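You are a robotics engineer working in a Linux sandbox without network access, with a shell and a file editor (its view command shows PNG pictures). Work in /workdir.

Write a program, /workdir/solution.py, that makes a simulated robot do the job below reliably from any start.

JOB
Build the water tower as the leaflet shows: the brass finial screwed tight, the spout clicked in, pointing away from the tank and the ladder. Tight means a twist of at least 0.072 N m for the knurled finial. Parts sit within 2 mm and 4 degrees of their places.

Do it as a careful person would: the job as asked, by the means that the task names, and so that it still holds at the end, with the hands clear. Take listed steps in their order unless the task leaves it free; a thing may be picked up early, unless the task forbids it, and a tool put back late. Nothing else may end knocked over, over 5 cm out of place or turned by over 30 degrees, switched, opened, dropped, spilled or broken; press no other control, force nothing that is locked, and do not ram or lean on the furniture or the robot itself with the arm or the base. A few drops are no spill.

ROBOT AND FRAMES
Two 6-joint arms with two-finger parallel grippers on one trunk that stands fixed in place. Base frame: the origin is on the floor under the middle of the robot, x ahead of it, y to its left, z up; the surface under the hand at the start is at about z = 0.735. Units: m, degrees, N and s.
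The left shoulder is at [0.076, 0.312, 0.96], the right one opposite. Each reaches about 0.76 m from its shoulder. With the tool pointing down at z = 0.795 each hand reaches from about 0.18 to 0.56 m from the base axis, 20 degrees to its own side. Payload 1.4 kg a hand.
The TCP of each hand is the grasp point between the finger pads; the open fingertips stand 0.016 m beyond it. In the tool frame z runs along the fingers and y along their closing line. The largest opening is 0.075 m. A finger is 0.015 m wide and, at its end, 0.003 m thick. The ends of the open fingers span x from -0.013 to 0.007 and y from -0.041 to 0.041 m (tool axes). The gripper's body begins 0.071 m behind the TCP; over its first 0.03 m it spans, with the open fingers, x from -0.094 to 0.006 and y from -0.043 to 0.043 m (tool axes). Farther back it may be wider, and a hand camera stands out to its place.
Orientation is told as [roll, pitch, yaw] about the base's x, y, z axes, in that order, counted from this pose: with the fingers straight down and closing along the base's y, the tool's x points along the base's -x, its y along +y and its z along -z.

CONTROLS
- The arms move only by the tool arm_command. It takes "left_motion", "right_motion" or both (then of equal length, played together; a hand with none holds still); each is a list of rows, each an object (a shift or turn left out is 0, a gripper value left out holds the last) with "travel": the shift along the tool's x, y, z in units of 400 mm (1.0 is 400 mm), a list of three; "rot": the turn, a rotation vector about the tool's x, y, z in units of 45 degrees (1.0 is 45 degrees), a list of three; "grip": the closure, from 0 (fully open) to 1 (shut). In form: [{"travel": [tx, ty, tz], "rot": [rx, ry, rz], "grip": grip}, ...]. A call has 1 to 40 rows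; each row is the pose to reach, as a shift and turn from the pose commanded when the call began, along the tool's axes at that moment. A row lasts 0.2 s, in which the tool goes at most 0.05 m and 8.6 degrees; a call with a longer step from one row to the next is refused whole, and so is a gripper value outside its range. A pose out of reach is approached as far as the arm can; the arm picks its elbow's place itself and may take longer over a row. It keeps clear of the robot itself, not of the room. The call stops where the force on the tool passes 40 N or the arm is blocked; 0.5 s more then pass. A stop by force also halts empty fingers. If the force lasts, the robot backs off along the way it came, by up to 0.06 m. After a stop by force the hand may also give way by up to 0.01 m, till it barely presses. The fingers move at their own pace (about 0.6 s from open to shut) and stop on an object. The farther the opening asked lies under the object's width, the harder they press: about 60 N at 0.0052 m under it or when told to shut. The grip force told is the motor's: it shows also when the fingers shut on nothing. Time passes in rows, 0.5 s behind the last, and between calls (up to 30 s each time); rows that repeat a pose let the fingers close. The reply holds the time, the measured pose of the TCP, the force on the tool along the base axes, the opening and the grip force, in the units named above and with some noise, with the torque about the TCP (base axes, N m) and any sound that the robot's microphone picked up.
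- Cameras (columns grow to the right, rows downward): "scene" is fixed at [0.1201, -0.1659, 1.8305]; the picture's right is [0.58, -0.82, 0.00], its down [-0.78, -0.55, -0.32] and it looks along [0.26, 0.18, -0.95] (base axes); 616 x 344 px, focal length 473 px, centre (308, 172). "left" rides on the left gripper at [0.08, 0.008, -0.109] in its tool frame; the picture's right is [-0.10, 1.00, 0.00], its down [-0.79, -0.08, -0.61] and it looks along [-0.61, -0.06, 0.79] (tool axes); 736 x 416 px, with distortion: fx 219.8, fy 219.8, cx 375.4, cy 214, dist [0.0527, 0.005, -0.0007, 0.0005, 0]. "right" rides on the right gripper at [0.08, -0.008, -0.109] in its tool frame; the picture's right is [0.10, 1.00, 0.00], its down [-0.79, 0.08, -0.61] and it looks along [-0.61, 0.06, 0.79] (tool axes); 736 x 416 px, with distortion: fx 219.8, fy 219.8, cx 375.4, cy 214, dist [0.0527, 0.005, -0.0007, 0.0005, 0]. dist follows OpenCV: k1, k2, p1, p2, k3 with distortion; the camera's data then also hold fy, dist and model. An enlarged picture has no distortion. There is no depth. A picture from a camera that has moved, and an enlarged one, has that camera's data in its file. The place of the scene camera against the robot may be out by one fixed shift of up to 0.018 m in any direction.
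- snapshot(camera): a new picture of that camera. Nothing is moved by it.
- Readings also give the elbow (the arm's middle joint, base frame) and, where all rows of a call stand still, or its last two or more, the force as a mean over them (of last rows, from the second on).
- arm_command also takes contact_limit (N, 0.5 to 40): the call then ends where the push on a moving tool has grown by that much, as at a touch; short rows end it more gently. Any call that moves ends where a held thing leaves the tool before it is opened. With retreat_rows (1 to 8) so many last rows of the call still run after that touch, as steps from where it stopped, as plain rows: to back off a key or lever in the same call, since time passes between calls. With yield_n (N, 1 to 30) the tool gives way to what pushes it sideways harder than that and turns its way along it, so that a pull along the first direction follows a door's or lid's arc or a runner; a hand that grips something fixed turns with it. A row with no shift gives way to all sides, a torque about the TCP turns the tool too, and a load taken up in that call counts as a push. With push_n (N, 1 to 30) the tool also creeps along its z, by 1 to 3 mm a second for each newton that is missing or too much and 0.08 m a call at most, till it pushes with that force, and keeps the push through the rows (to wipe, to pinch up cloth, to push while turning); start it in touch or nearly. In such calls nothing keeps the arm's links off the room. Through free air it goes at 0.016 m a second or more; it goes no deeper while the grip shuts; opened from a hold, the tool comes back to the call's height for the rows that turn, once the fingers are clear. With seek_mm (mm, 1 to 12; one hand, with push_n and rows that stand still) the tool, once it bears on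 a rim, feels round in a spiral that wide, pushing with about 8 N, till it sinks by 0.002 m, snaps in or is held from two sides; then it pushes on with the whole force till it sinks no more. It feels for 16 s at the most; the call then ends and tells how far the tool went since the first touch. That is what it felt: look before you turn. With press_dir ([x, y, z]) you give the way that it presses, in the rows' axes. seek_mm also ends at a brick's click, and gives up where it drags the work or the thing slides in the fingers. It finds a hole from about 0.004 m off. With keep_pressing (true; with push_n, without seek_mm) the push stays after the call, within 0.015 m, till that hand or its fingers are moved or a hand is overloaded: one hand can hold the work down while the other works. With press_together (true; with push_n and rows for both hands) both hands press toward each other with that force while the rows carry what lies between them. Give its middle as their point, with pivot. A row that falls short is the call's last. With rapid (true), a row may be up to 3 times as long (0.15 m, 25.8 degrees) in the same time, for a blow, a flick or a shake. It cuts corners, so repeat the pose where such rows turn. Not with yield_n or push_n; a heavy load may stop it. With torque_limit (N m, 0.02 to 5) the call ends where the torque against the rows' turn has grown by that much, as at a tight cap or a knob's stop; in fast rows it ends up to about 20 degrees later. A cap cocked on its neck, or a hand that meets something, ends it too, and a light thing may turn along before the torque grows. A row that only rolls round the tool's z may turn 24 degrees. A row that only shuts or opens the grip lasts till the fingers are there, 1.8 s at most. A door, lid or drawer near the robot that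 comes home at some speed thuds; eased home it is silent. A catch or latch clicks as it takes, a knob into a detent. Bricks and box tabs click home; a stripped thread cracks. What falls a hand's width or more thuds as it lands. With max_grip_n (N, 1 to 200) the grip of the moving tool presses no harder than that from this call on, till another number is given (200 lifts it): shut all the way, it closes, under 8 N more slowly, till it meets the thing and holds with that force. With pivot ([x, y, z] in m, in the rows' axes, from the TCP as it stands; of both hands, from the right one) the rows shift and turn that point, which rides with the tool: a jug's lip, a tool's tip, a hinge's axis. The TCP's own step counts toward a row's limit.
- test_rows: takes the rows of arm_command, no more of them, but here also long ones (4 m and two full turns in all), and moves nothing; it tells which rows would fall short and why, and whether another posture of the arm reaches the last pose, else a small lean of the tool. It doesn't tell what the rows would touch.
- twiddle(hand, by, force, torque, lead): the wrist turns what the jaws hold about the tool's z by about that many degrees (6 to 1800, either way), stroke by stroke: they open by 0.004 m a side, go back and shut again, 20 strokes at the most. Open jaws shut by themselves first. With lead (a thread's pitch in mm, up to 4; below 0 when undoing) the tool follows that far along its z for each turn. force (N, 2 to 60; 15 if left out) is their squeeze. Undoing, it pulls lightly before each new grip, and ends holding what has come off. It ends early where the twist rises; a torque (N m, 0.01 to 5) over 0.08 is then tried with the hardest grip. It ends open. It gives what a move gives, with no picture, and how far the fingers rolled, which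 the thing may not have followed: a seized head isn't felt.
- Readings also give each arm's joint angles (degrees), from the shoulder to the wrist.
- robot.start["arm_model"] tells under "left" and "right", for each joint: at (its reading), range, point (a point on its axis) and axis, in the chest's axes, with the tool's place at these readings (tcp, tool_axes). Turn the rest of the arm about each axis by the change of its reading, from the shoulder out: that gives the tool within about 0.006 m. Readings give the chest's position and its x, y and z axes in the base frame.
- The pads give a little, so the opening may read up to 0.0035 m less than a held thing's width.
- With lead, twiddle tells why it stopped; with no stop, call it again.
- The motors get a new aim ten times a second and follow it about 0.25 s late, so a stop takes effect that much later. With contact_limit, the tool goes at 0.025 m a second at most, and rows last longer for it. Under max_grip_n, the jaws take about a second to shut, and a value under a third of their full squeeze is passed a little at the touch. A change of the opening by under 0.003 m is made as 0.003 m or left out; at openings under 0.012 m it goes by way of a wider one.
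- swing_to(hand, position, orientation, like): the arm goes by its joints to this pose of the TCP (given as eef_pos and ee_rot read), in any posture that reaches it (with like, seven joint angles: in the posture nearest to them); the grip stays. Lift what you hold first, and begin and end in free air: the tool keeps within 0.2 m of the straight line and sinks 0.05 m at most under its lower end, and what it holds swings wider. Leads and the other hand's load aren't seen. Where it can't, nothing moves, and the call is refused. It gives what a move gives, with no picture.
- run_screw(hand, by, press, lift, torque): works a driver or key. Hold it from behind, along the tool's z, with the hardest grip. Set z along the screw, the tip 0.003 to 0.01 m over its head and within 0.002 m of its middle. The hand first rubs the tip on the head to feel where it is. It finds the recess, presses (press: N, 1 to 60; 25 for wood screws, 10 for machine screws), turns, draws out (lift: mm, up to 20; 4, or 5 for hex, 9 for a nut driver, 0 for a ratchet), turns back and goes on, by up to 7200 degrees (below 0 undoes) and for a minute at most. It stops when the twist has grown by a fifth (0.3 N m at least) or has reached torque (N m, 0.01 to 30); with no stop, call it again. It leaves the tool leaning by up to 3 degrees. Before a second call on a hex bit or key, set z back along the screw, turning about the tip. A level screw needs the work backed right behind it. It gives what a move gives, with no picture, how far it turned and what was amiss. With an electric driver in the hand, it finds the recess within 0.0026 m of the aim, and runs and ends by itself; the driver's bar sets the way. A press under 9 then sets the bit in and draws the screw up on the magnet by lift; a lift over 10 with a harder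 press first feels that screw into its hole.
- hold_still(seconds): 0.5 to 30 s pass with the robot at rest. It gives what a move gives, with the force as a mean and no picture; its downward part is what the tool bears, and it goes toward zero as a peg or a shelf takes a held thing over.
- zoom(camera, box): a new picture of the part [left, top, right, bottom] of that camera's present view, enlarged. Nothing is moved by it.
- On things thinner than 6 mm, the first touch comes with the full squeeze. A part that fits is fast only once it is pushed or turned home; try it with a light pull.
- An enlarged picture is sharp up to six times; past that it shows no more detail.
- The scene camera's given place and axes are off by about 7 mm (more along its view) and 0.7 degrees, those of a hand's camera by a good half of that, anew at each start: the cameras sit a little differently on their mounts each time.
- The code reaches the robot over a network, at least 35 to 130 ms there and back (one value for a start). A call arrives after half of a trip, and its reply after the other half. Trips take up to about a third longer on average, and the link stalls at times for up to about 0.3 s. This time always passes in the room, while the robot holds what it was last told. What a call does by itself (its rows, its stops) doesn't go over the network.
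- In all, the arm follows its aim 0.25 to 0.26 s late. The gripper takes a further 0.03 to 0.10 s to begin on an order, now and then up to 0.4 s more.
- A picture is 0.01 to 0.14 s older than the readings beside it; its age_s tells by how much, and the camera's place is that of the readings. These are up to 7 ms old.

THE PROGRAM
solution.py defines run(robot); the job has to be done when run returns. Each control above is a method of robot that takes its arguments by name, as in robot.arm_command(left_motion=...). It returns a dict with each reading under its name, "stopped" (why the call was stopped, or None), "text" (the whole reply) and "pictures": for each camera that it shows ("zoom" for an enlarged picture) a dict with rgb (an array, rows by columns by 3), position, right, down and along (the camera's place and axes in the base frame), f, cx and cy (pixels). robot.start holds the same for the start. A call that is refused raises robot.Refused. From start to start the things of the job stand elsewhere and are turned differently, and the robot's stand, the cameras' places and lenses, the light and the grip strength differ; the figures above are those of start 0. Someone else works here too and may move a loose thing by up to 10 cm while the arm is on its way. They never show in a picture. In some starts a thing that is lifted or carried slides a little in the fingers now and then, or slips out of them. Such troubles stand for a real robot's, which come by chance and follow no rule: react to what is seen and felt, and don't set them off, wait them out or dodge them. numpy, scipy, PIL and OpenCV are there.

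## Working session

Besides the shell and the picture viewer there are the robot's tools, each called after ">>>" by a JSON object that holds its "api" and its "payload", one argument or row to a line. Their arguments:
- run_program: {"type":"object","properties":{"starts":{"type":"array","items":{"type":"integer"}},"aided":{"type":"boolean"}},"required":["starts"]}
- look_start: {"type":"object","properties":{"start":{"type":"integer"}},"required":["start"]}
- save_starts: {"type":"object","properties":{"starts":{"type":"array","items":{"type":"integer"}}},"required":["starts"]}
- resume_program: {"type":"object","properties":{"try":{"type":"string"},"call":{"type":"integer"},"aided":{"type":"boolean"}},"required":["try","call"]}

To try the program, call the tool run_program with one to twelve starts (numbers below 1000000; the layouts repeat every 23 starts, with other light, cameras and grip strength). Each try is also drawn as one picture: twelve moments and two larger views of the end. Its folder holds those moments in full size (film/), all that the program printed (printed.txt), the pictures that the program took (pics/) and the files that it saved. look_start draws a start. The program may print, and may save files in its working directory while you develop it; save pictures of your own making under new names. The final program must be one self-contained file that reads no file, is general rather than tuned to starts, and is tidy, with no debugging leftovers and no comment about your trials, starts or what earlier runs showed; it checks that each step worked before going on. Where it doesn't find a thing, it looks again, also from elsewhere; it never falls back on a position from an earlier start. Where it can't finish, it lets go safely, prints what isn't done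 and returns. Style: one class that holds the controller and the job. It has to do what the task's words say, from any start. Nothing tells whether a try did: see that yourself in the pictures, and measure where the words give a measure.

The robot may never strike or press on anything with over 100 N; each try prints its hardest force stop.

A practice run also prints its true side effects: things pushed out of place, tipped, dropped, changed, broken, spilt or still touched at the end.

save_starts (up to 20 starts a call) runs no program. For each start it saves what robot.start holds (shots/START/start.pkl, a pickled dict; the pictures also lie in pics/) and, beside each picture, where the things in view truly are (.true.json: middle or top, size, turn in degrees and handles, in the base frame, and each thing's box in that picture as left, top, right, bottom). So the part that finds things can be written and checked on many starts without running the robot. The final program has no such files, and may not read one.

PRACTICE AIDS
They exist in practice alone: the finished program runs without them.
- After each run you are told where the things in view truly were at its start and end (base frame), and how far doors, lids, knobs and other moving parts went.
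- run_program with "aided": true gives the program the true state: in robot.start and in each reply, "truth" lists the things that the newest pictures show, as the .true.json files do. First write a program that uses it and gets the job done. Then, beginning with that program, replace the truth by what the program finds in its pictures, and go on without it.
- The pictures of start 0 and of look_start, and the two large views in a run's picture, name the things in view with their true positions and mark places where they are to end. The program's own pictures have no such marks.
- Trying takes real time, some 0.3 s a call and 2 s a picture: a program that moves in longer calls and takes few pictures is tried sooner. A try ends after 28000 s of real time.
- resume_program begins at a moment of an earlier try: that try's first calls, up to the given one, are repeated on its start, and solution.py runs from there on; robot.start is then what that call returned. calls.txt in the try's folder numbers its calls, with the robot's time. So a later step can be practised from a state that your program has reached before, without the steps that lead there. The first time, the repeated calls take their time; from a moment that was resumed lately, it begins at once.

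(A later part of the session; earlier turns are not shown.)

```bash
cd /workdir && cat src/f_plan.py src/g_find.py
```

```text
# ---------------------------------------------------------------- grasps and resting poses

def leaning(azimuth, tilt):
    """A tool pose whose fingers lean from straight down by 'tilt' toward 'azimuth', with the camera trailing."""
    return spin(EZ, azimuth) @ spin(EY, -tilt) @ pose(DOWN)


def grasps(azimuths, width, heights, tilts=range(-140, 150, 10), depths=(4, 9), penalty=0.0, along=0):
    """Tool poses in a part's frame, each with the part's width between the pads and a cost."""
    return [(spin(EZ, azimuth) @ shift(along * MM, 0, height * MM) @ leaning(0, tilt)
             @ shift((0.3 * depth - 0.5) * MM, 0, (depth - 15.7) * MM), width * MM,
             penalty + 0.25 * max(9 - depth, 0) / 5 + 0.012 * (height - heights[0]) + 0.003 * abs(tilt - 25))
            for azimuth in azimuths for height in heights for tilt in tilts for depth in depths]


def resting(body, turn):
    """The part, turned like this, resting on the plane z = 0 with its middle over the origin."""
    middle = carry(turn, body.middle)
    return shift(-middle[0], -middle[1], -carry(turn, body.corners)[:, 2].min()) @ turn


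def kind(name, symmetry, choices, turns, paints):
    body = SHAPES[name]
    low, high = body.corners.min(0) / MM, body.corners.max(0) / MM
    tools, widths, costs = (np.array(column) for column in zip(*choices))
    return SimpleNamespace(name=name, body=body, skin=skin(body), box=block(*zip(low, high), "any", drawn=False),
                           symmetry=symmetry, twins=np.array([spin(EZ, 360 * k / symmetry) for k in range(symmetry)]),
                           grasps=tools, widths=widths, costs=costs, paints=paints,
                           rests=[resting(body, turn) for turn in turns])


UPRIGHT, PRONE, SUPINE = np.eye(4), spin(EY, 90), spin(EY, -90)
ROUND = 24
STEEP = range(-30, 70, 10)
KINDS = {k.name: k for k in [
    kind("shaft", 4, grasps([0], 18, (40, 50), range(-100, 100, 5), (5, 12)), [UPRIGHT, PRONE], ["red"]),
    kind("leg", 4, grasps([0], 8.4, (28, 36, 44, 52), range(-100, 100, 5), (4, 9)), [UPRIGHT, PRONE], ["brown", "grey"]),
    kind("deck", 1, grasps([90, -90], 58, (5,), STEEP, (0, 2, 7)), [UPRIGHT], ["tan", "yellow"]),
    kind("tank", ROUND, grasps([0], 54, (25, 36), range(-100, 100, 10), (12,)), [UPRIGHT, PRONE], ["red"]),
    kind("roof", ROUND, grasps([0], 59, (5,), STEEP, (0, 2)), [UPRIGHT], ["green"]),
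    kind("finial", ROUND, grasps([0], 15, (6,), depths=(0, 2, 5)), [UPRIGHT, PRONE], ["brass"]),
    kind("ladder", 2, grasps([90], 14, (28, 40, 55), range(-100, 100, 10))
         + grasps([0], 3, (28, 45, 65, 86), range(-100, 100, 10), penalty=0.5),
         [UPRIGHT, spin(EX, 90)], ["white", "grey"]),
    kind("spout", 1, grasps([90, -90], 12, (17,), range(-30, 90, 10), (2, 5))
         + grasps([0, 180], 3.9, (37,), depths=(0, 2, 4), penalty=0.5), [PRONE, SUPINE, UPRIGHT], ["black", "white"]),
]}


# ---------------------------------------------------------------- clearance

# Convex pieces of the hand in the tool's frame, each with the extra room that it should be given.
HAND_BODY = [(block((-94, 6), 90, (-98, -68), "any", drawn=False), 2 * MM),
             (block((-92, -70), 30, (-118, -98), "any", drawn=False), 3 * MM),
             (block((-76, -13), 62, (-205, -98), "any", drawn=False), 3 * MM),
             (block((-13, 85), 24, (-138, -126), "any", drawn=False), 2 * MM),
             (moved(block(25, 41, (-26, 0), "any", drawn=False), shift(0.08, 0, -0.109) @ spin(EY, -38)), 2 * MM)]
HAND_SPACE = block((-120, 130), 170, (-250, 40), "any", drawn=False)
PEDESTAL = block((-300, 178), 900, (700, 870), "any", drawn=False)
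LINK_RADIUS = 45 * MM


def hand_solid(width, load=()):
    """The hand at this opening, with the pieces that it carries, as stacked planes and as corner points."""
    pieces = [(moved(p, shift(y=side * width / 2)), 0.0) for side in (-1, 1) for p in FINGERS[side].pieces]
    pieces += HAND_BODY + [(p, 0.0) for p in load]
    return SimpleNamespace(planes=np.vstack([p.planes - (0, 0, 0, room) for p, room in pieces]),
                           starts=np.cumsum([0] + [len(p.planes) for p, _ in pieces[:-1]]),
                           corners=np.vstack([p.corners for p, _ in pieces]),
                           rooms=np.concatenate([np.full(len(p.corners), room) for p, room in pieces]))


def wall_clearance(solid, tools, walls):
    corners = solid.corners @ tools[:, :3, :3].transpose(0, 2, 1) + tools[:, None, :3, 3]
    return np.min([(depth_outside(planes, corners) - solid.rooms).min(1) for planes in walls], axis=0)


def point_clearance(solid, tool, points):
    local = (points - tool[:3, 3]) @ tool[:3, :3]
    low, high = solid.corners.min(0) - 20 * MM, solid.corners.max(0) + 20 * MM
    local = local[((local > low) & (local < high)).all(1)]
    if not len(local):
        return 20 * MM
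    return np.maximum.reduceat(solid.planes[:, :3] @ local.T + solid.planes[:, 3:], solid.starts).min()


def joint_room(links, q):
    """Degrees left to the nearest joint limit or to the stretched arm; negative out of reach."""
    upper, fore = np.diff(links.points[1:4], axis=0)
    bend = q[:, 2] - links.at[2] + signed_angle(upper, fore, links.axes[1])
    room = np.c_[q - links.limits[:, 0], links.limits[:, 1] - q, (bend - 12 * DEG) / 2].min(1) / DEG
    return np.nan_to_num(room, nan=-1.0)


def between(start, end, step, turn=4.0):
    """Poses on the straight way to 'end', at most 'step' metres and 'turn' degrees apart."""
    way = gap(start, end)
    count = int(np.ceil(max(np.linalg.norm(way[:3]) / step, np.linalg.norm(way[3:]) / (turn * DEG), 1)))
    return [nudge(start, way * (k + 1) / count) for k in range(count)]


def backed_off(tool, distance):
    """The tool drawn back along the fingers and upward."""
    away = EZ - tool[:3, 2]
    return shift(*(distance * unit(away - tool[:3, 1] * (away @ tool[:3, 1])))) @ tool


BASE_SKIN, FITTINGS_SKIN = skin(BASE), skin(FITTINGS)
# The table beside the board holds other people's things.
CLUTTER = [block((-200, 600), (-1000, -520), (-9, 90), "any", drawn=False),
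           block((130, 600), (430, 1000), (-9, 300), "any", drawn=False)]
JOINT_LEVERS = np.array([0.45, 0.45, 0.35, 0.22, 0.18, 0.12])
HOVER = 45 * MM
REGRASP_COST = 3.0


def resample(way, step):
    """Joint angles along a chain of straight joint moves, with the rough distance that the hand has gone."""
    marks = np.r_[0, np.cumsum(np.linalg.norm(np.diff(way, axis=0) * JOINT_LEVERS, axis=1) + 1e-9)]
    along = np.linspace(0, marks[-1], int(marks[-1] / step) + 2)
    return np.stack([np.interp(along, marks, column) for column in way.T], 1), along


def opening_for(width):
    return min(max(width + 7 * MM, 13 * MM), 75 * MM)


def standoff(station):
    """How far beside and above a station's way in the free travel ends."""
    return 8 * MM if station.pose[2, 3] + station.rise > ROD_TOP * MM else 35 * MM


def settled(part_kind, frame):
    """The pose, spun about a lying round part's own axis so that its y axis is level."""
    if part_kind.symmetry != ROUND or frame[2, 2] > 0.7:
        return frame
    return frame @ spin(EZ, np.arctan2(frame[2, 1], frame[2, 0]) / DEG)


def least_spun(part_kind, frame, like):
    """Among the poses that look the same as 'frame', the one nearest to 'like'."""
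    turn = frame[:3, :3].T @ like[:3, :3]
    spun = np.arctan2(turn[1, 0] - turn[0, 1], turn[0, 0] + turn[1, 1]) / DEG
    period = 360 / part_kind.symmetry
    return frame @ spin(EZ, spun if part_kind.symmetry == ROUND else period * round(spun / period))


def free_places(points, part_kind, rest, yaws):
    """For each yaw and each patch of the board, the resting pose that is farthest from these points, and how far."""
    step, corner = 3 * MM, np.array([-0.165, -0.378])
    free = np.ones((106, 253), np.uint8)
    free[[0, -1]] = free[:, [0, -1]] = 0
    cells = np.clip(np.rint((points[:, :2] - corner) / step).astype(int), 0, np.subtract(free.shape, 1))
    free[cells[:, 0], cells[:, 1]] = 0
    distance = cv2.distanceTransform(free, cv2.DIST_L2, 5) * step
    for yaw in yaws:
        frame = spin(EZ, yaw) @ rest
        cells = np.rint(carry(frame, part_kind.skin)[:, :2] / step).astype(np.int32)
        half = np.abs(cells).max()
        footprint = np.zeros((2 * half + 1,) * 2, np.uint8)
        cv2.fillConvexPoly(footprint, cv2.convexHull(cells[:, ::-1] + half), 1)
        room = cv2.erode(distance, footprint)
        for i, j in itertools.product(range(0, 104, 26), range(0, 252, 28)):
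            patch = room[i:i + 26, j:j + 28]
            if patch.max() > 9 * MM:
                cell = np.add(np.unravel_index(patch.argmax(), patch.shape), (i, j))
                yield shift(*(corner + step * cell)) @ frame, patch.max()


def grasp_nodes(stations, twins, tools, widths):
    """Every grasp at every station that keeps the hand off the board: station, grasp, tool pose and cost."""
    local = (twins[:, None] @ tools).reshape(-1, 4, 4)
    grasp = np.tile(np.arange(len(tools)), len(twins))
    solids = {width: hand_solid(opening_for(width)) for width in set(widths)}
    usable, columns = {}, []
    for k, station in enumerate(stations):
        level = tuple(station.pose[2].round(5))
        if level not in usable:
            frames, height = station.pose @ local, np.zeros(len(local))
            floor = [np.array([[0, 0, 1, -ground(station.pose[:3, 3])]])]
            for width, solid in solids.items():
                height[widths[grasp] == width] = wall_clearance(solid, frames[widths[grasp] == width], floor)
            lean = np.abs(frames[:, 2, 1])
            chosen = np.flatnonzero((height > 0.2 * MM) & (lean < 0.3) & (frames[:, 2, 2] < 0.2))
            usable[level] = chosen, 3 * lean[chosen] + 0.5 * np.exp(-height[chosen] / (1.5 * MM))
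        chosen, cost = usable[level]
        columns.append((np.full(len(chosen), k), grasp[chosen], station.pose @ local[chosen], cost + station.cost))
    return SimpleNamespace(**dict(zip(("place", "grasp", "tools", "cost"), map(np.concatenate, zip(*columns)))))


def cheapest_chain(place, mode, cost, mode_costs, stations, held):
    """Nodes that alternately take and put the part, from station 1 (or the mode held) to station 0, and their cost."""
    left = np.r_[0.0, np.full(stations - 1, np.inf)]
    for _ in range(4 if stations > 2 else 1):
        put = cost + np.where(place == 1, np.inf, left[place])
        carried = np.full(len(mode_costs), np.inf)
        np.minimum.at(carried, mode, put)
        take = np.where(mode == held, np.inf, cost + (carried + mode_costs)[mode])
        np.minimum.at(left, place, take)
    total = left[1] if held < 0 else carried[held] + mode_costs[held]
    nodes, here, now = [], 1, held
    while np.isfinite(total) and here != 0:
        if now < 0:
            nodes.append(np.where(place == here, take, np.inf).argmin())
            now = mode[nodes[-1]]
        nodes.append(np.where(mode == now, put, np.inf).argmin())
        here, now = place[nodes[-1]], -1
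    return nodes, total
# ---------------------------------------------------------------- finding things by colour and outline

# Ranges of log(red / green), log(blue / green) and log(green), all relative to the blue board.
PAINTS = {"red": ((0.60, -0.70, -2.5), (1.50, -0.10, 0.3)), "brown": ((0.35, -0.70, -2.2), (0.80, -0.25, -0.4)),
          "tan": ((0.34, -0.80, -1.4), (0.62, -0.42, 0.5)), "yellow": ((0.20, -2.50, -1.0), (0.60, -0.70, 0.8)),
          "green": ((-0.12, -0.36, -1.5), (0.14, -0.10, -0.1)), "brass": ((0.15, -2.50, -1.8), (0.65, -0.52, 0.9)),
          "black": ((0.08, -0.26, -2.2), (0.32, 0.02, -0.45)), "grey": ((0.12, -0.40, -1.0), (0.34, -0.10, 0.5)),
          "white": ((0.10, -0.28, -0.5), (0.32, -0.05, 0.9))}


def bluish(colours):
    return np.abs(np.log(np.maximum(colours[..., 2], 1) / np.maximum(colours[..., 0], 1)) - 0.48) < 0.27


def locate_board(views, height):
    """Where the tower's rod stands in the robot's frame, from the blue in these pictures."""
    step = 6 * MM
    x, y = np.meshgrid(np.arange(0.0, 1.1, step), np.arange(-0.8, 0.8, step), indexing="ij")
    points = np.stack([x, y, 0 * x + height], -1)
    blue = np.zeros(x.shape, bool)
    for view in views:
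        local = carry(inv(view.eye), points)
        pixels = project(view, local)
        blue |= (local[..., 2] > 0.05) & in_picture(view, pixels) & bluish(sample(view.image, pixels))
    low, high = BOARD.corners.min(0), BOARD.corners.max(0)
    u, v = np.meshgrid(*(np.arange(low[k] - 8 * step, high[k] + 8 * step, step) for k in (0, 1)), indexing="ij")
    board = (u > low[0]) & (u < high[0]) & (v > low[1]) & (v < high[1])
    covered = ((np.abs(u) < 0.048) & (np.abs(v) < 0.075)) | ((u > 0.154) & (np.abs(v) < 0.211))
    template = np.where(board & ~covered, 1.0, -1.0).astype(np.float32)
    match = cv2.matchTemplate(blue.astype(np.float32), template, cv2.TM_CCORR)
    i, j = np.unravel_index(match.argmax(), match.shape)
    return np.array([x[i, j] - u[0, 0], y[i, j] - v[0, 0], height])


def board_tint(view, eye):
    """The board's colour in this picture, or None if too little of it shows."""
    points = np.mgrid[-0.15:0.15:0.012, -0.36:0.36:0.012, 0:1].reshape(3, -1).T
    local = carry(inv(eye), points)
    pixels = project(view, local)
    pixels = pixels[(local[:, 2] > 0.05) & in_picture(view, pixels)]
    colours = sample(view.image, pixels[None])[0] if len(pixels) else np.zeros((0, 3))
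    colours = colours[bluish(colours)]
    return np.median(colours, axis=0) if len(colours) > 60 else None


def painted(view, tint, paints):
    logs = np.log(np.maximum(view.image, 3) / tint).astype(np.float32)
    tones = np.dstack([logs[..., 0] - logs[..., 1], logs[..., 2] - logs[..., 1], logs[..., 1]])
    return np.any([cv2.inRange(tones, *PAINTS[paint]) > 0 for paint in paints], axis=0)


def on_plane(view, eye, pixels, height):
    """Where the pixels' rays meet a level plane; rays that miss it end far off."""
    rays = sight(view, pixels) @ eye[:3, :3].T
    reach = (height - eye[2, 3]) / np.minimum(rays[:, 2], -1e-6)
    return eye[:3, 3] + rays * np.where(reach > 0, np.minimum(reach, 9.0), 9.0)[:, None]


def ground(point):
    """Height of the board or the table under this point."""
    return 0.0 if point[0] > -0.168 and abs(point[1]) < 0.381 else -9 * MM


def unexplained(view, eye, mask, known, height):
    """The mask without the pixels that show known things or lie outside the work area."""
    out = np.zeros(mask.shape, bool)
    if len(rows):
        points = on_plane(view, eye, np.c_[columns, rows], height)
        keep = np.flatnonzero((np.abs(points[:, 0] - 0.04) < 0.225 + height) & (np.abs(points[:, 1]) < 0.5))
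        keep = keep[~hidden(on_plane(view, eye, np.c_[columns, rows][keep], 0.0), eye[:3, 3], known)]
        out[rows[keep], columns[keep]] = True
    return out


def colour_spots(view, eye, tint, part_kind, known):
    """Places of patches in the part's main colour, each with how far its size is from the part's."""
    height = carry(part_kind.rests[0], part_kind.body.middle)[2]
    mask = unexplained(view, eye, painted(view, tint, part_kind.paints[:1]), known, height)
    mask = cv2.morphologyEx(mask.astype(np.uint8), cv2.MORPH_OPEN, np.ones((3, 3), np.uint8))
    mask = cv2.morphologyEx(mask, cv2.MORPH_CLOSE, np.ones((5, 5), np.uint8))
    _, _, stats, centres = cv2.connectedComponentsWithStats(mask)
    spots = []
    for area, centre in zip(stats[1:, 4], centres[1:]):
        point = on_plane(view, eye, centre, height)[0]
        drawn = silhouette(view, eye, part_kind.body, shift(*point[:2]) @ part_kind.rests[0])
        ratio = area / max(drawn[0].sum(), 1)
        if 0.12 < ratio < 4:
            spots.append((point, abs(np.log(ratio / 0.8))))
    return spots


def silhouette(view, eye, body, frame, scale=1.0):
    """A mask of the thing as the camera sees it, and the pixel of the mask's corner."""
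    local = inv(eye) @ frame
    outlines = [np.clip(project(view, carry(local, p.corners)), -2000, 2000) * scale for p in body.pieces]
    corner = np.floor(np.vstack(outlines).min(0))
    size = np.ceil(np.vstack(outlines).max(0) - corner).astype(int) + 1
    mask = np.zeros(size[::-1], np.uint8)
    for points in outlines:
        cv2.fillConvexPoly(mask, cv2.convexHull(((points - corner) * 8).astype(np.int32)), 1, shift=3)
    return mask, corner


def likely_poses(view, eye, tint, part_kind, spot, known, count=5):
    """Resting poses near the spot whose silhouettes best cover the part's colours, with the share covered."""
    body = part_kind.body
    size = np.ptp(body.corners, axis=0).max() * view.f[0] / np.linalg.norm(spot - eye[:3, 3])
    scale, pad = min(1.0, 70 / size), 120
    colour = painted(view, tint, part_kind.paints)
    value = np.where(colour, 0.15, -1.0) + 0.85 * unexplained(view, eye, colour, known, spot[2])
    value = np.pad(cv2.resize(value.astype(np.float32), None, fx=scale, fy=scale, interpolation=cv2.INTER_AREA), pad,
                   constant_values=-0.3)
    reach, found = int(0.6 * size * scale) + 4, []
    for rest in part_kind.rests:
        period = 360 // part_kind.symmetry if rest[2, 2] > 0.9 else 360
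        for yaw in range(0, period, 15):
            frame = shift(spot[0], spot[1], ground(spot)) @ spin(EZ, yaw) @ rest
            mask, corner = silhouette(view, eye, body, frame, scale)
            left, top = np.maximum(corner.astype(int) + pad - reach, 0)
            window = value[top:top + mask.shape[0] + 2 * reach, left:left + mask.shape[1] + 2 * reach]
            if window.shape[0] < mask.shape[0] or window.shape[1] < mask.shape[1]:
                continue
            _, best, _, at = cv2.minMaxLoc(cv2.matchTemplate(window, mask.astype(np.float32), cv2.TM_CCORR))
            middle = carry(frame, body.middle)
            pixel = project(view, carry(inv(eye), middle)) + (np.add(at, (left, top)) - pad - corner) / scale
            moved_to = on_plane(view, eye, pixel, middle[2])[0]
            found.append((best, shift(*(moved_to - middle)) @ frame, 0.5 + 0.5 * best / mask.sum()))
    found.sort(key=lambda row: -row[0])
    return [(frame, share) for best, frame, share in found[:count] if best > 0.7 * found[0][0] and share > 0.55]


def fit_part(views, part_kind, frame, cov, blockers):
    """The fit of one part near this pose, with the pose that it gives."""
    found = fit(views, [(part_kind.body, frame)], carry(frame, part_kind.body.middle), cov, blockers, limit=320)
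    found.pose = found.motion @ frame
    return found
```

```bash
cd /workdir && sed -n 1,280p src/h_builder.py
```

```text
# ---------------------------------------------------------------- the builder

BOARD_HEIGHT = 0.744
WIDEST = 75 * MM
SQUEEZE = 40.0
GAZE = unit(np.array([-0.36, 0.0, 0.93]))
# Where to look for parts: hand, point on the board (mm), turn away from the arm's plane and tilt (degrees).
VANTAGES = [("right", (-40, -250), -20, 0), ("left", (-30, 230), 15, 0), ("right", (0, -150), 35, 25),
            ("left", (-30, 80), -35, 25), ("right", (-40, -40), -25, 20), ("left", (40, 150), 35, 30),
            ("right", (40, -300), 25, 15), ("left", (-60, 330), -40, 5), ("right", (-110, -300), 60, -10),
            ("left", (-100, 0), 0, 0), ("right", (80, -60), 20, 10), ("left", (80, 60), -10, 15)]


class TowerBuilder:
    """Holds the controller of both arms and the steps of the job. All poses are in the board's frame."""

    def __init__(self, robot):
        self.robot = robot
        self.rng = np.random.default_rng(0)
        start = robot.start
        views = {name: lens(picture) for name, picture in start["pictures"].items()}
        self.stand = shift(*-locate_board(views.values(), BOARD_HEIGHT))
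        self.base = np.eye(4)
        self.hands = {name: SimpleNamespace(
            name=name, links=chain(start["arm_model"][name], start["chest position"]), flaws=FLAW_MEAN.copy(),
            doubt=np.diag(FLAW_SIGMA ** 2), sightings=[], drift=np.eye(4), optics=views[name], tint=None, grip=0.0,
            part=None, hold=None, parked=False) for name in ("right", "left")}
        self.take_readings(start)
        for hand in self.hands.values():
            hand.aim = hand.read
            hand.mount = inv(hand.read) @ hand.optics.eye
        self.parts = [self.new_part("shaft", None, (0, 0, 8), (ROD_TOP, 14))]
        self.parts += [self.new_part("leg", home, (*seat, 8), (14,)) for home, seat in zip(LEG_HOLDERS, LEG_SEATS)]
        self.parts += [self.new_part("deck", None, (0, 0, 70), (ROD_TOP, 76)),
                       self.new_part("tank", None, (0, 0, 79), (ROD_TOP,)),
                       self.new_part("roof", None, (0, 0, 129), (ROD_TOP,)),
                       self.new_part("finial", None, (0, 0, 149), (ROD_TOP,)),
                       self.new_part("ladder", LADDER_HOLDER, (0, -59, 8), (14,)),
                       self.new_part("spout", None, (0, 43, 73), (79,))]

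    @staticmethod
    def new_part(name, home, seat, mouths):
        """A part with its seat in the tower and the heights at which its foot meets a hole or the rod (mm)."""
        return SimpleNamespace(kind=KINDS[name], pose=None if home is None else shift(home[0] * MM, home[1] * MM),
                               seat=shift(*np.multiply(seat, MM)), mouths=np.multiply(mouths, MM), fitted=False,
                               last_seen=None)

    # ------------------------------------------------------------ readings and motion

    def take_readings(self, reply):
        for name, hand in self.hands.items():
            turn = Rotation.from_euler("xyz", reply[name + "_ee_rot"], degrees=True).as_matrix()
            hand.read = pose(turn @ DOWN, reply[name + "_eef_pos"])
            hand.q = backward(hand.links, hand.read[None])[0]
            if np.isnan(hand.q).any():
                hand.q = np.array(reply[name + "_joint angles"])[JOINTS] * DEG
            hand.width = reply[name + "_gripper_width"]
            hand.force = np.array(reply[name + "_wrist_force"])
            hand.torque = np.array(reply[name + "_wrist_torque"])

    def tools(self, hand, q):
        return hand.drift @ true_tools(hand.links, hand.flaws, self.stand, q)

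    def tool(self, hand):
        return self.tools(hand, hand.q)[0]

    def joints(self, hand, tools):
        return joint_readings(hand.links, hand.flaws, self.stand, inv(hand.drift) @ np.reshape(tools, (-1, 4, 4)))

    def aimed(self, hand):
        """The pose that the hand is being told to hold."""
        q = backward(hand.links, hand.aim[None])
        return self.tools(hand, hand.q if np.isnan(q).any() else q)[0]

    def play(self, hand, aims, **options):
        """Commands the hand through poses given as the robot reads them."""
        hand.parked, aims = False, list(aims)
        while aims:
            steps = [gap(np.eye(4), inv(hand.aim) @ aim) for aim in aims[:40]]
            steps = list(itertools.takewhile(lambda step: np.linalg.norm(step[3:]) < 160 * DEG, steps))
            rows = [{"travel": list(s[:3] / 0.4), "rot": list(s[3:] / (45 * DEG)), "grip": hand.grip} for s in steps]
            reply = self.robot.arm_command(**{hand.name + "_motion": rows}, **options)
            self.take_readings(reply)
            hand.aim, aims = aims[len(rows) - 1], aims[len(rows):]
            if reply["stopped"] or "out of reach" in reply["text"]:
                hand.aim = hand.read
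                raise RuntimeError(f"the {hand.name} hand was stopped: {reply['stopped'] or 'out of reach'}")
        return reply

    def glide(self, hand, targets, step=8 * MM, **options):
        """Moves the tool in straight lines through the targets."""
        tools = [self.aimed(hand)]
        for target in targets:
            tools += between(tools[-1], target, step)
        q = self.joints(hand, tools[1:])
        if joint_room(hand.links, q).min() < 0:
            raise RuntimeError(f"the {hand.name} hand cannot reach that far")
        return self.play(hand, forward(hand.links, q)[0], **options)

    def set_jaws(self, hand, opening, squeeze=SQUEEZE):
        hand.grip = float(np.clip(1 - opening / WIDEST, 0, 1))
        self.play(hand, [hand.aim] * (1 if opening else 3), max_grip_n=squeeze)

    def other(self, hand):
        return self.hands["left" if hand.name == "right" else "right"]

    def loose_things(self, without=None):
        held = [hand.part for hand in self.hands.values()]
        return [p for p in self.parts if p.pose is not None and p is not without and not any(p is h for h in held)]

    def obstacles(self, hand, without=None):
        """Points on everything small, and the planes of the large solids."""
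        points = [carry(self.base, BASE_SKIN), FITTINGS_SKIN]
        points += [carry(p.pose, p.kind.skin) for p in self.loose_things(without)]
        walls = [BOARD.pieces[0].planes, np.array([[0, 0, 1, 9 * MM]]), LEAFLET.pieces[0].planes,
                 moved(PEDESTAL, self.stand).planes] + [solid.planes for solid in CLUTTER]
        if hand is not None:
            walls.append(moved(HAND_SPACE, self.tool(self.other(hand))).planes)
        return np.vstack(points), walls

    def clearances(self, hand, solid, q, obstacles):
        """The room round the hand and the forearm in each of these postures, one at a time."""
        points, walls = obstacles
        tools = self.tools(hand, q)
        joints = carry(mount_pose(hand.links, hand.flaws, self.stand), forward(hand.links, q)[1])
        balls = np.stack([joints[:, 4], joints[:, 3], 0.75 * joints[:, 3] + 0.25 * joints[:, 2]], 1)
        room = np.minimum(wall_clearance(solid, tools, walls),
                          np.min([depth_outside(w, balls).min(1) for w in walls], axis=0) - LINK_RADIUS)
        for tool, centres, least in zip(tools, balls, room):
            high = points[points[:, 2] > centres[:, 2].min() - LINK_RADIUS - 20 * MM]
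            links = np.linalg.norm(high[:, None] - centres, axis=2).min(initial=1.0) - LINK_RADIUS
            yield min(least, links, point_clearance(solid, tool, points))

    def loaded(self, hand):
        return hand_solid(hand.width, [moved(hand.part.kind.box, hand.hold)] if hand.part else [])

    def route(self, hand, end, margin):
        """Joint angles along a way to 'end' that keeps the margin except close to its two ends."""
        solid, obstacles = self.loaded(hand), self.obstacles(hand)
        ends = np.array([hand.q, end])
        first, last = (min(room, margin) - 1 * MM for room in self.clearances(hand, solid, ends, obstacles))
        ways = [ends]
        for count in (1, 2, 2) * 80:
            shares = np.sort(self.rng.uniform(-0.2, 1.2, count)).clip(0, 1)[:, None]
            tools = self.tools(hand, hand.q + shares * (end - hand.q))
            tools[:, :3, 3] += np.c_[self.rng.normal(0, 0.04, (count, 2)), self.rng.uniform(0, 0.18, count)]
            vias = np.clip(self.joints(hand, tools), hand.links.limits[:, 0] + 0.06, hand.links.limits[:, 1] - 0.06)
            if joint_room(hand.links, vias).min() > 1:
                ways.append(np.vstack([hand.q, vias, end]))
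        ways.sort(key=lambda way: np.linalg.norm(np.diff(way, axis=0) * JOINT_LEVERS, axis=1).sum())
        for way in ways:
            q, along = resample(way, 9 * MM)
            need = np.minimum(margin, np.minimum(first + 0.2 * along, last + 0.2 * (along[-1] - along)))
            order = self.rng.permutation(len(q))
            if all(room >= least for room, least in zip(self.clearances(hand, solid, q[order], obstacles), need[order])):
                return way
        raise RuntimeError(f"no free way for the {hand.name} hand")

    def travel(self, hand, end, margin=15 * MM):
        """Moves the arm to these joint angles round whatever stands in the way."""
        hand.drift = np.eye(4)
        q, _ = resample(self.route(hand, end, margin), 1 * MM)
        aims = forward(hand.links, q)[0]
        steps = np.linalg.norm(gaps(aims[:-1], aims[1:]).reshape(-1, 2, 3), axis=2) / (34 * MM, 6.5 * DEG)
        clock = np.r_[0, np.cumsum(steps.max(1))]
        ticks = np.r_[np.cumsum([0.3, 0.6]), np.arange(1.8, clock[-1] - 1.1, 0.9), clock[-1] - np.array([1.1, 0.5, 0.15, 0, 0])]
        self.play(hand, aims[np.searchsorted(clock, np.sort(ticks.clip(0, clock[-1])))])
        hand.aim = nudge(hand.aim, 0.3 * gap(hand.aim, hand.read))

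    def park(self, hand):
        if not hand.parked:
            side = 1 if hand.name == "left" else -1
            rest = shift(0.25, side * 0.47, 1.0) @ leaning(side * 40, 15)
            self.travel(hand, backward(hand.links, rest[None])[0])
            hand.parked = True

    def go(self, hand, tool, margin=15 * MM):
        self.park(self.other(hand))
        hand.drift = np.eye(4)
        end = self.joints(hand, tool)
        if joint_room(hand.links, end)[0] < 0:
            raise RuntimeError(f"the {hand.name} hand cannot reach that far")
        self.travel(hand, end[0], margin)

    def face(self, hand, point, turn, tilt, distance, room):
        """Brings the hand's camera to look at a point, from as near the wanted side as the arm can."""
        self.park(self.other(hand))
        azimuth = heading(point - carry(self.stand, hand.links.points[0])) + turn
        options = sorted(itertools.product(range(-90, 91, 15), range(-20, 50, 10), (1, 1.15, 1.3, 1.5)),
                         key=lambda o: abs(o[0]) + 2 * abs(o[1]) + 150 * (o[2] - 1))
        tools = np.array([shift(*point) @ leaning(azimuth + a, tilt + t) @ shift(*(-hand.mount[:3, 3] - GAZE * distance * d))
                          for a, t, d in options])
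        q = self.joints(hand, tools)
        q = q[joint_room(hand.links, q) > 5]
        for end, free in zip(q, self.clearances(hand, self.loaded(hand), q, self.obstacles(hand))):
            if free > 15 * MM and self.tools(hand, end)[0, 2, 3] > room:
                return self.travel(hand, end)
        raise RuntimeError(f"the {hand.name} hand finds no place to look from")

    # ------------------------------------------------------------ looking

    def picture(self, hand, points=None):
        """A picture from the hand's camera: all of its view, or enlarged round these points."""
        if points is None:
            return lens(self.robot.snapshot(camera=hand.name)["pictures"][hand.name])
        optics = hand.optics
        pixels = project(optics, carry(inv(self.tool(hand) @ hand.mount), points)).clip(0, optics.size)
        half = optics.size / 2 * np.clip(((np.ptp(pixels, axis=0) + 16) / optics.size).max(), 1 / 5, 0.8)
        centre = np.clip((pixels.min(0) + pixels.max(0)) / 2, half, optics.size - half)
        box = [float(edge) for edge in np.r_[centre - half, centre + half]]
        return lens(self.robot.zoom(camera=hand.name, box=box)["pictures"]["zoom"])

    def own_things(self, hand, margin):
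        tool = self.tool(hand)
        return [(FINGERS[s], tool @ shift(y=s * hand.width / 2), margin) for s in (-1, 1)] + [(PALM, tool, 4 * MM)]

    def blockers(self, hand, without=None, margin=1 * MM):
        """What may hide things from the hand's camera, apart from the base."""
        things = self.own_things(hand, margin) + [(LEAFLET, np.eye(4), 2 * MM)]
        things += [(p.kind.body, p.pose, margin) for p in self.loose_things(without)]
        if hand.part and hand.part is not without:
            things.append((hand.part.kind.body, self.tool(hand) @ hand.hold, margin))
        return things

    def fit_mount(self, hand):
        """Measures where the camera sits on the hand by the open fingers."""
        fingers = [(FINGERS[s], shift(y=s * hand.width / 2)) for s in (-1, 1)]
        close = self.picture(hand, carry(self.tool(hand), [(0, s * 0.055, z) for s in (-1, 1) for z in (0.03, -0.02)]))
        views = [(view, hand.mount) for view in (self.picture(hand), close)]
        found = fit(views, fingers, hand.mount[:3, 3], spread(4, 0.3))
        if found.share > 0.6:
            hand.mount = inv(found.motion) @ hand.mount
        return found.share > 0.6

    def look(self, hand, focus=None, wide=True):
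        """Takes pictures and corrects the hand's pose by the base, the holders and the board in them."""
        views = ([self.picture(hand)] if wide else []) + ([] if focus is None else [self.picture(hand, focus)])
        eye = self.tool(hand) @ hand.mount
        rates = flaw_rates(hand.links, hand.flaws, self.stand, hand.q, hand.mount)[1][0]
        cov = rates @ hand.doubt @ rates.T + spread(0.6, 0.12)
        marks = [(BASE, self.base), (FITTINGS, np.eye(4)), (BOARD, np.eye(4))]
        for widen in (1, 9):
            found = fit([(view, eye) for view in views], marks, eye[:3, 3], cov * widen, self.blockers(hand))
            if found.share > 0.42 and found.count > 30:
                seen = inv(found.motion) @ eye
                if wide:
                    hand.sightings.append((hand.q, seen, np.linalg.inv(found.info + np.linalg.inv(spread(40, 8)))))
                    hand.flaws, hand.doubt = calibrate(hand.links, hand.flaws, self.stand, hand.mount, hand.sightings)
                hand.drift = np.eye(4)
                hand.drift = seen @ inv(self.tool(hand) @ hand.mount)
                break
            if found.count < 150:
                break
        eye = self.tool(hand) @ hand.mount
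        if wide and hand.tint is None:
            hand.tint = board_tint(views[0], eye)
        return [(view, eye) for view in views]

    def refit(self, hand, part, views, cov):
        """Corrects a resting part's pose from these pictures, and tells whether it is there."""
        found = fit_part(views[-1:], part.kind, part.pose, cov, self.blockers(hand, part) + [(BASE, self.base, 0.5 * MM)])
        if found.share > 0.5 and found.count > 20:
            part.pose = found.pose
        return found.share > 0.5 and found.count > 20

    def identify(self, hand, part, view, eye):
        """Looks closer at each patch of the part's colour in the picture, and takes the part's pose if it is one."""
        known = self.blockers(hand, part, 3 * MM) + [(BASE, self.base, 2 * MM), (FITTINGS, np.eye(4), 2 * MM)]
        size = np.linalg.norm(np.ptp(part.kind.body.corners, axis=0))
        for spot, _ in sorted(colour_spots(view, eye, hand.tint, part.kind, known), key=lambda s: s[1])[:3]:
            close = self.picture(hand, spot + 0.8 * size * np.vstack([np.eye(3), -np.eye(3)]))
            fits = [fit_part([(close, eye)], part.kind, frame, spread((3, 3, 1), (1.5, 1.5, 6)), known)
                    for frame, _ in likely_poses(close, eye, hand.tint, part.kind, spot, known)]
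            best = max(fits, key=lambda found: found.score, default=None)
            if best and best.share > 0.6 and best.count > 40:
                part.pose = settled(part.kind, best.pose)
                return

    def search(self, parts):
        """Looks from one place after another until these parts are found."""
```

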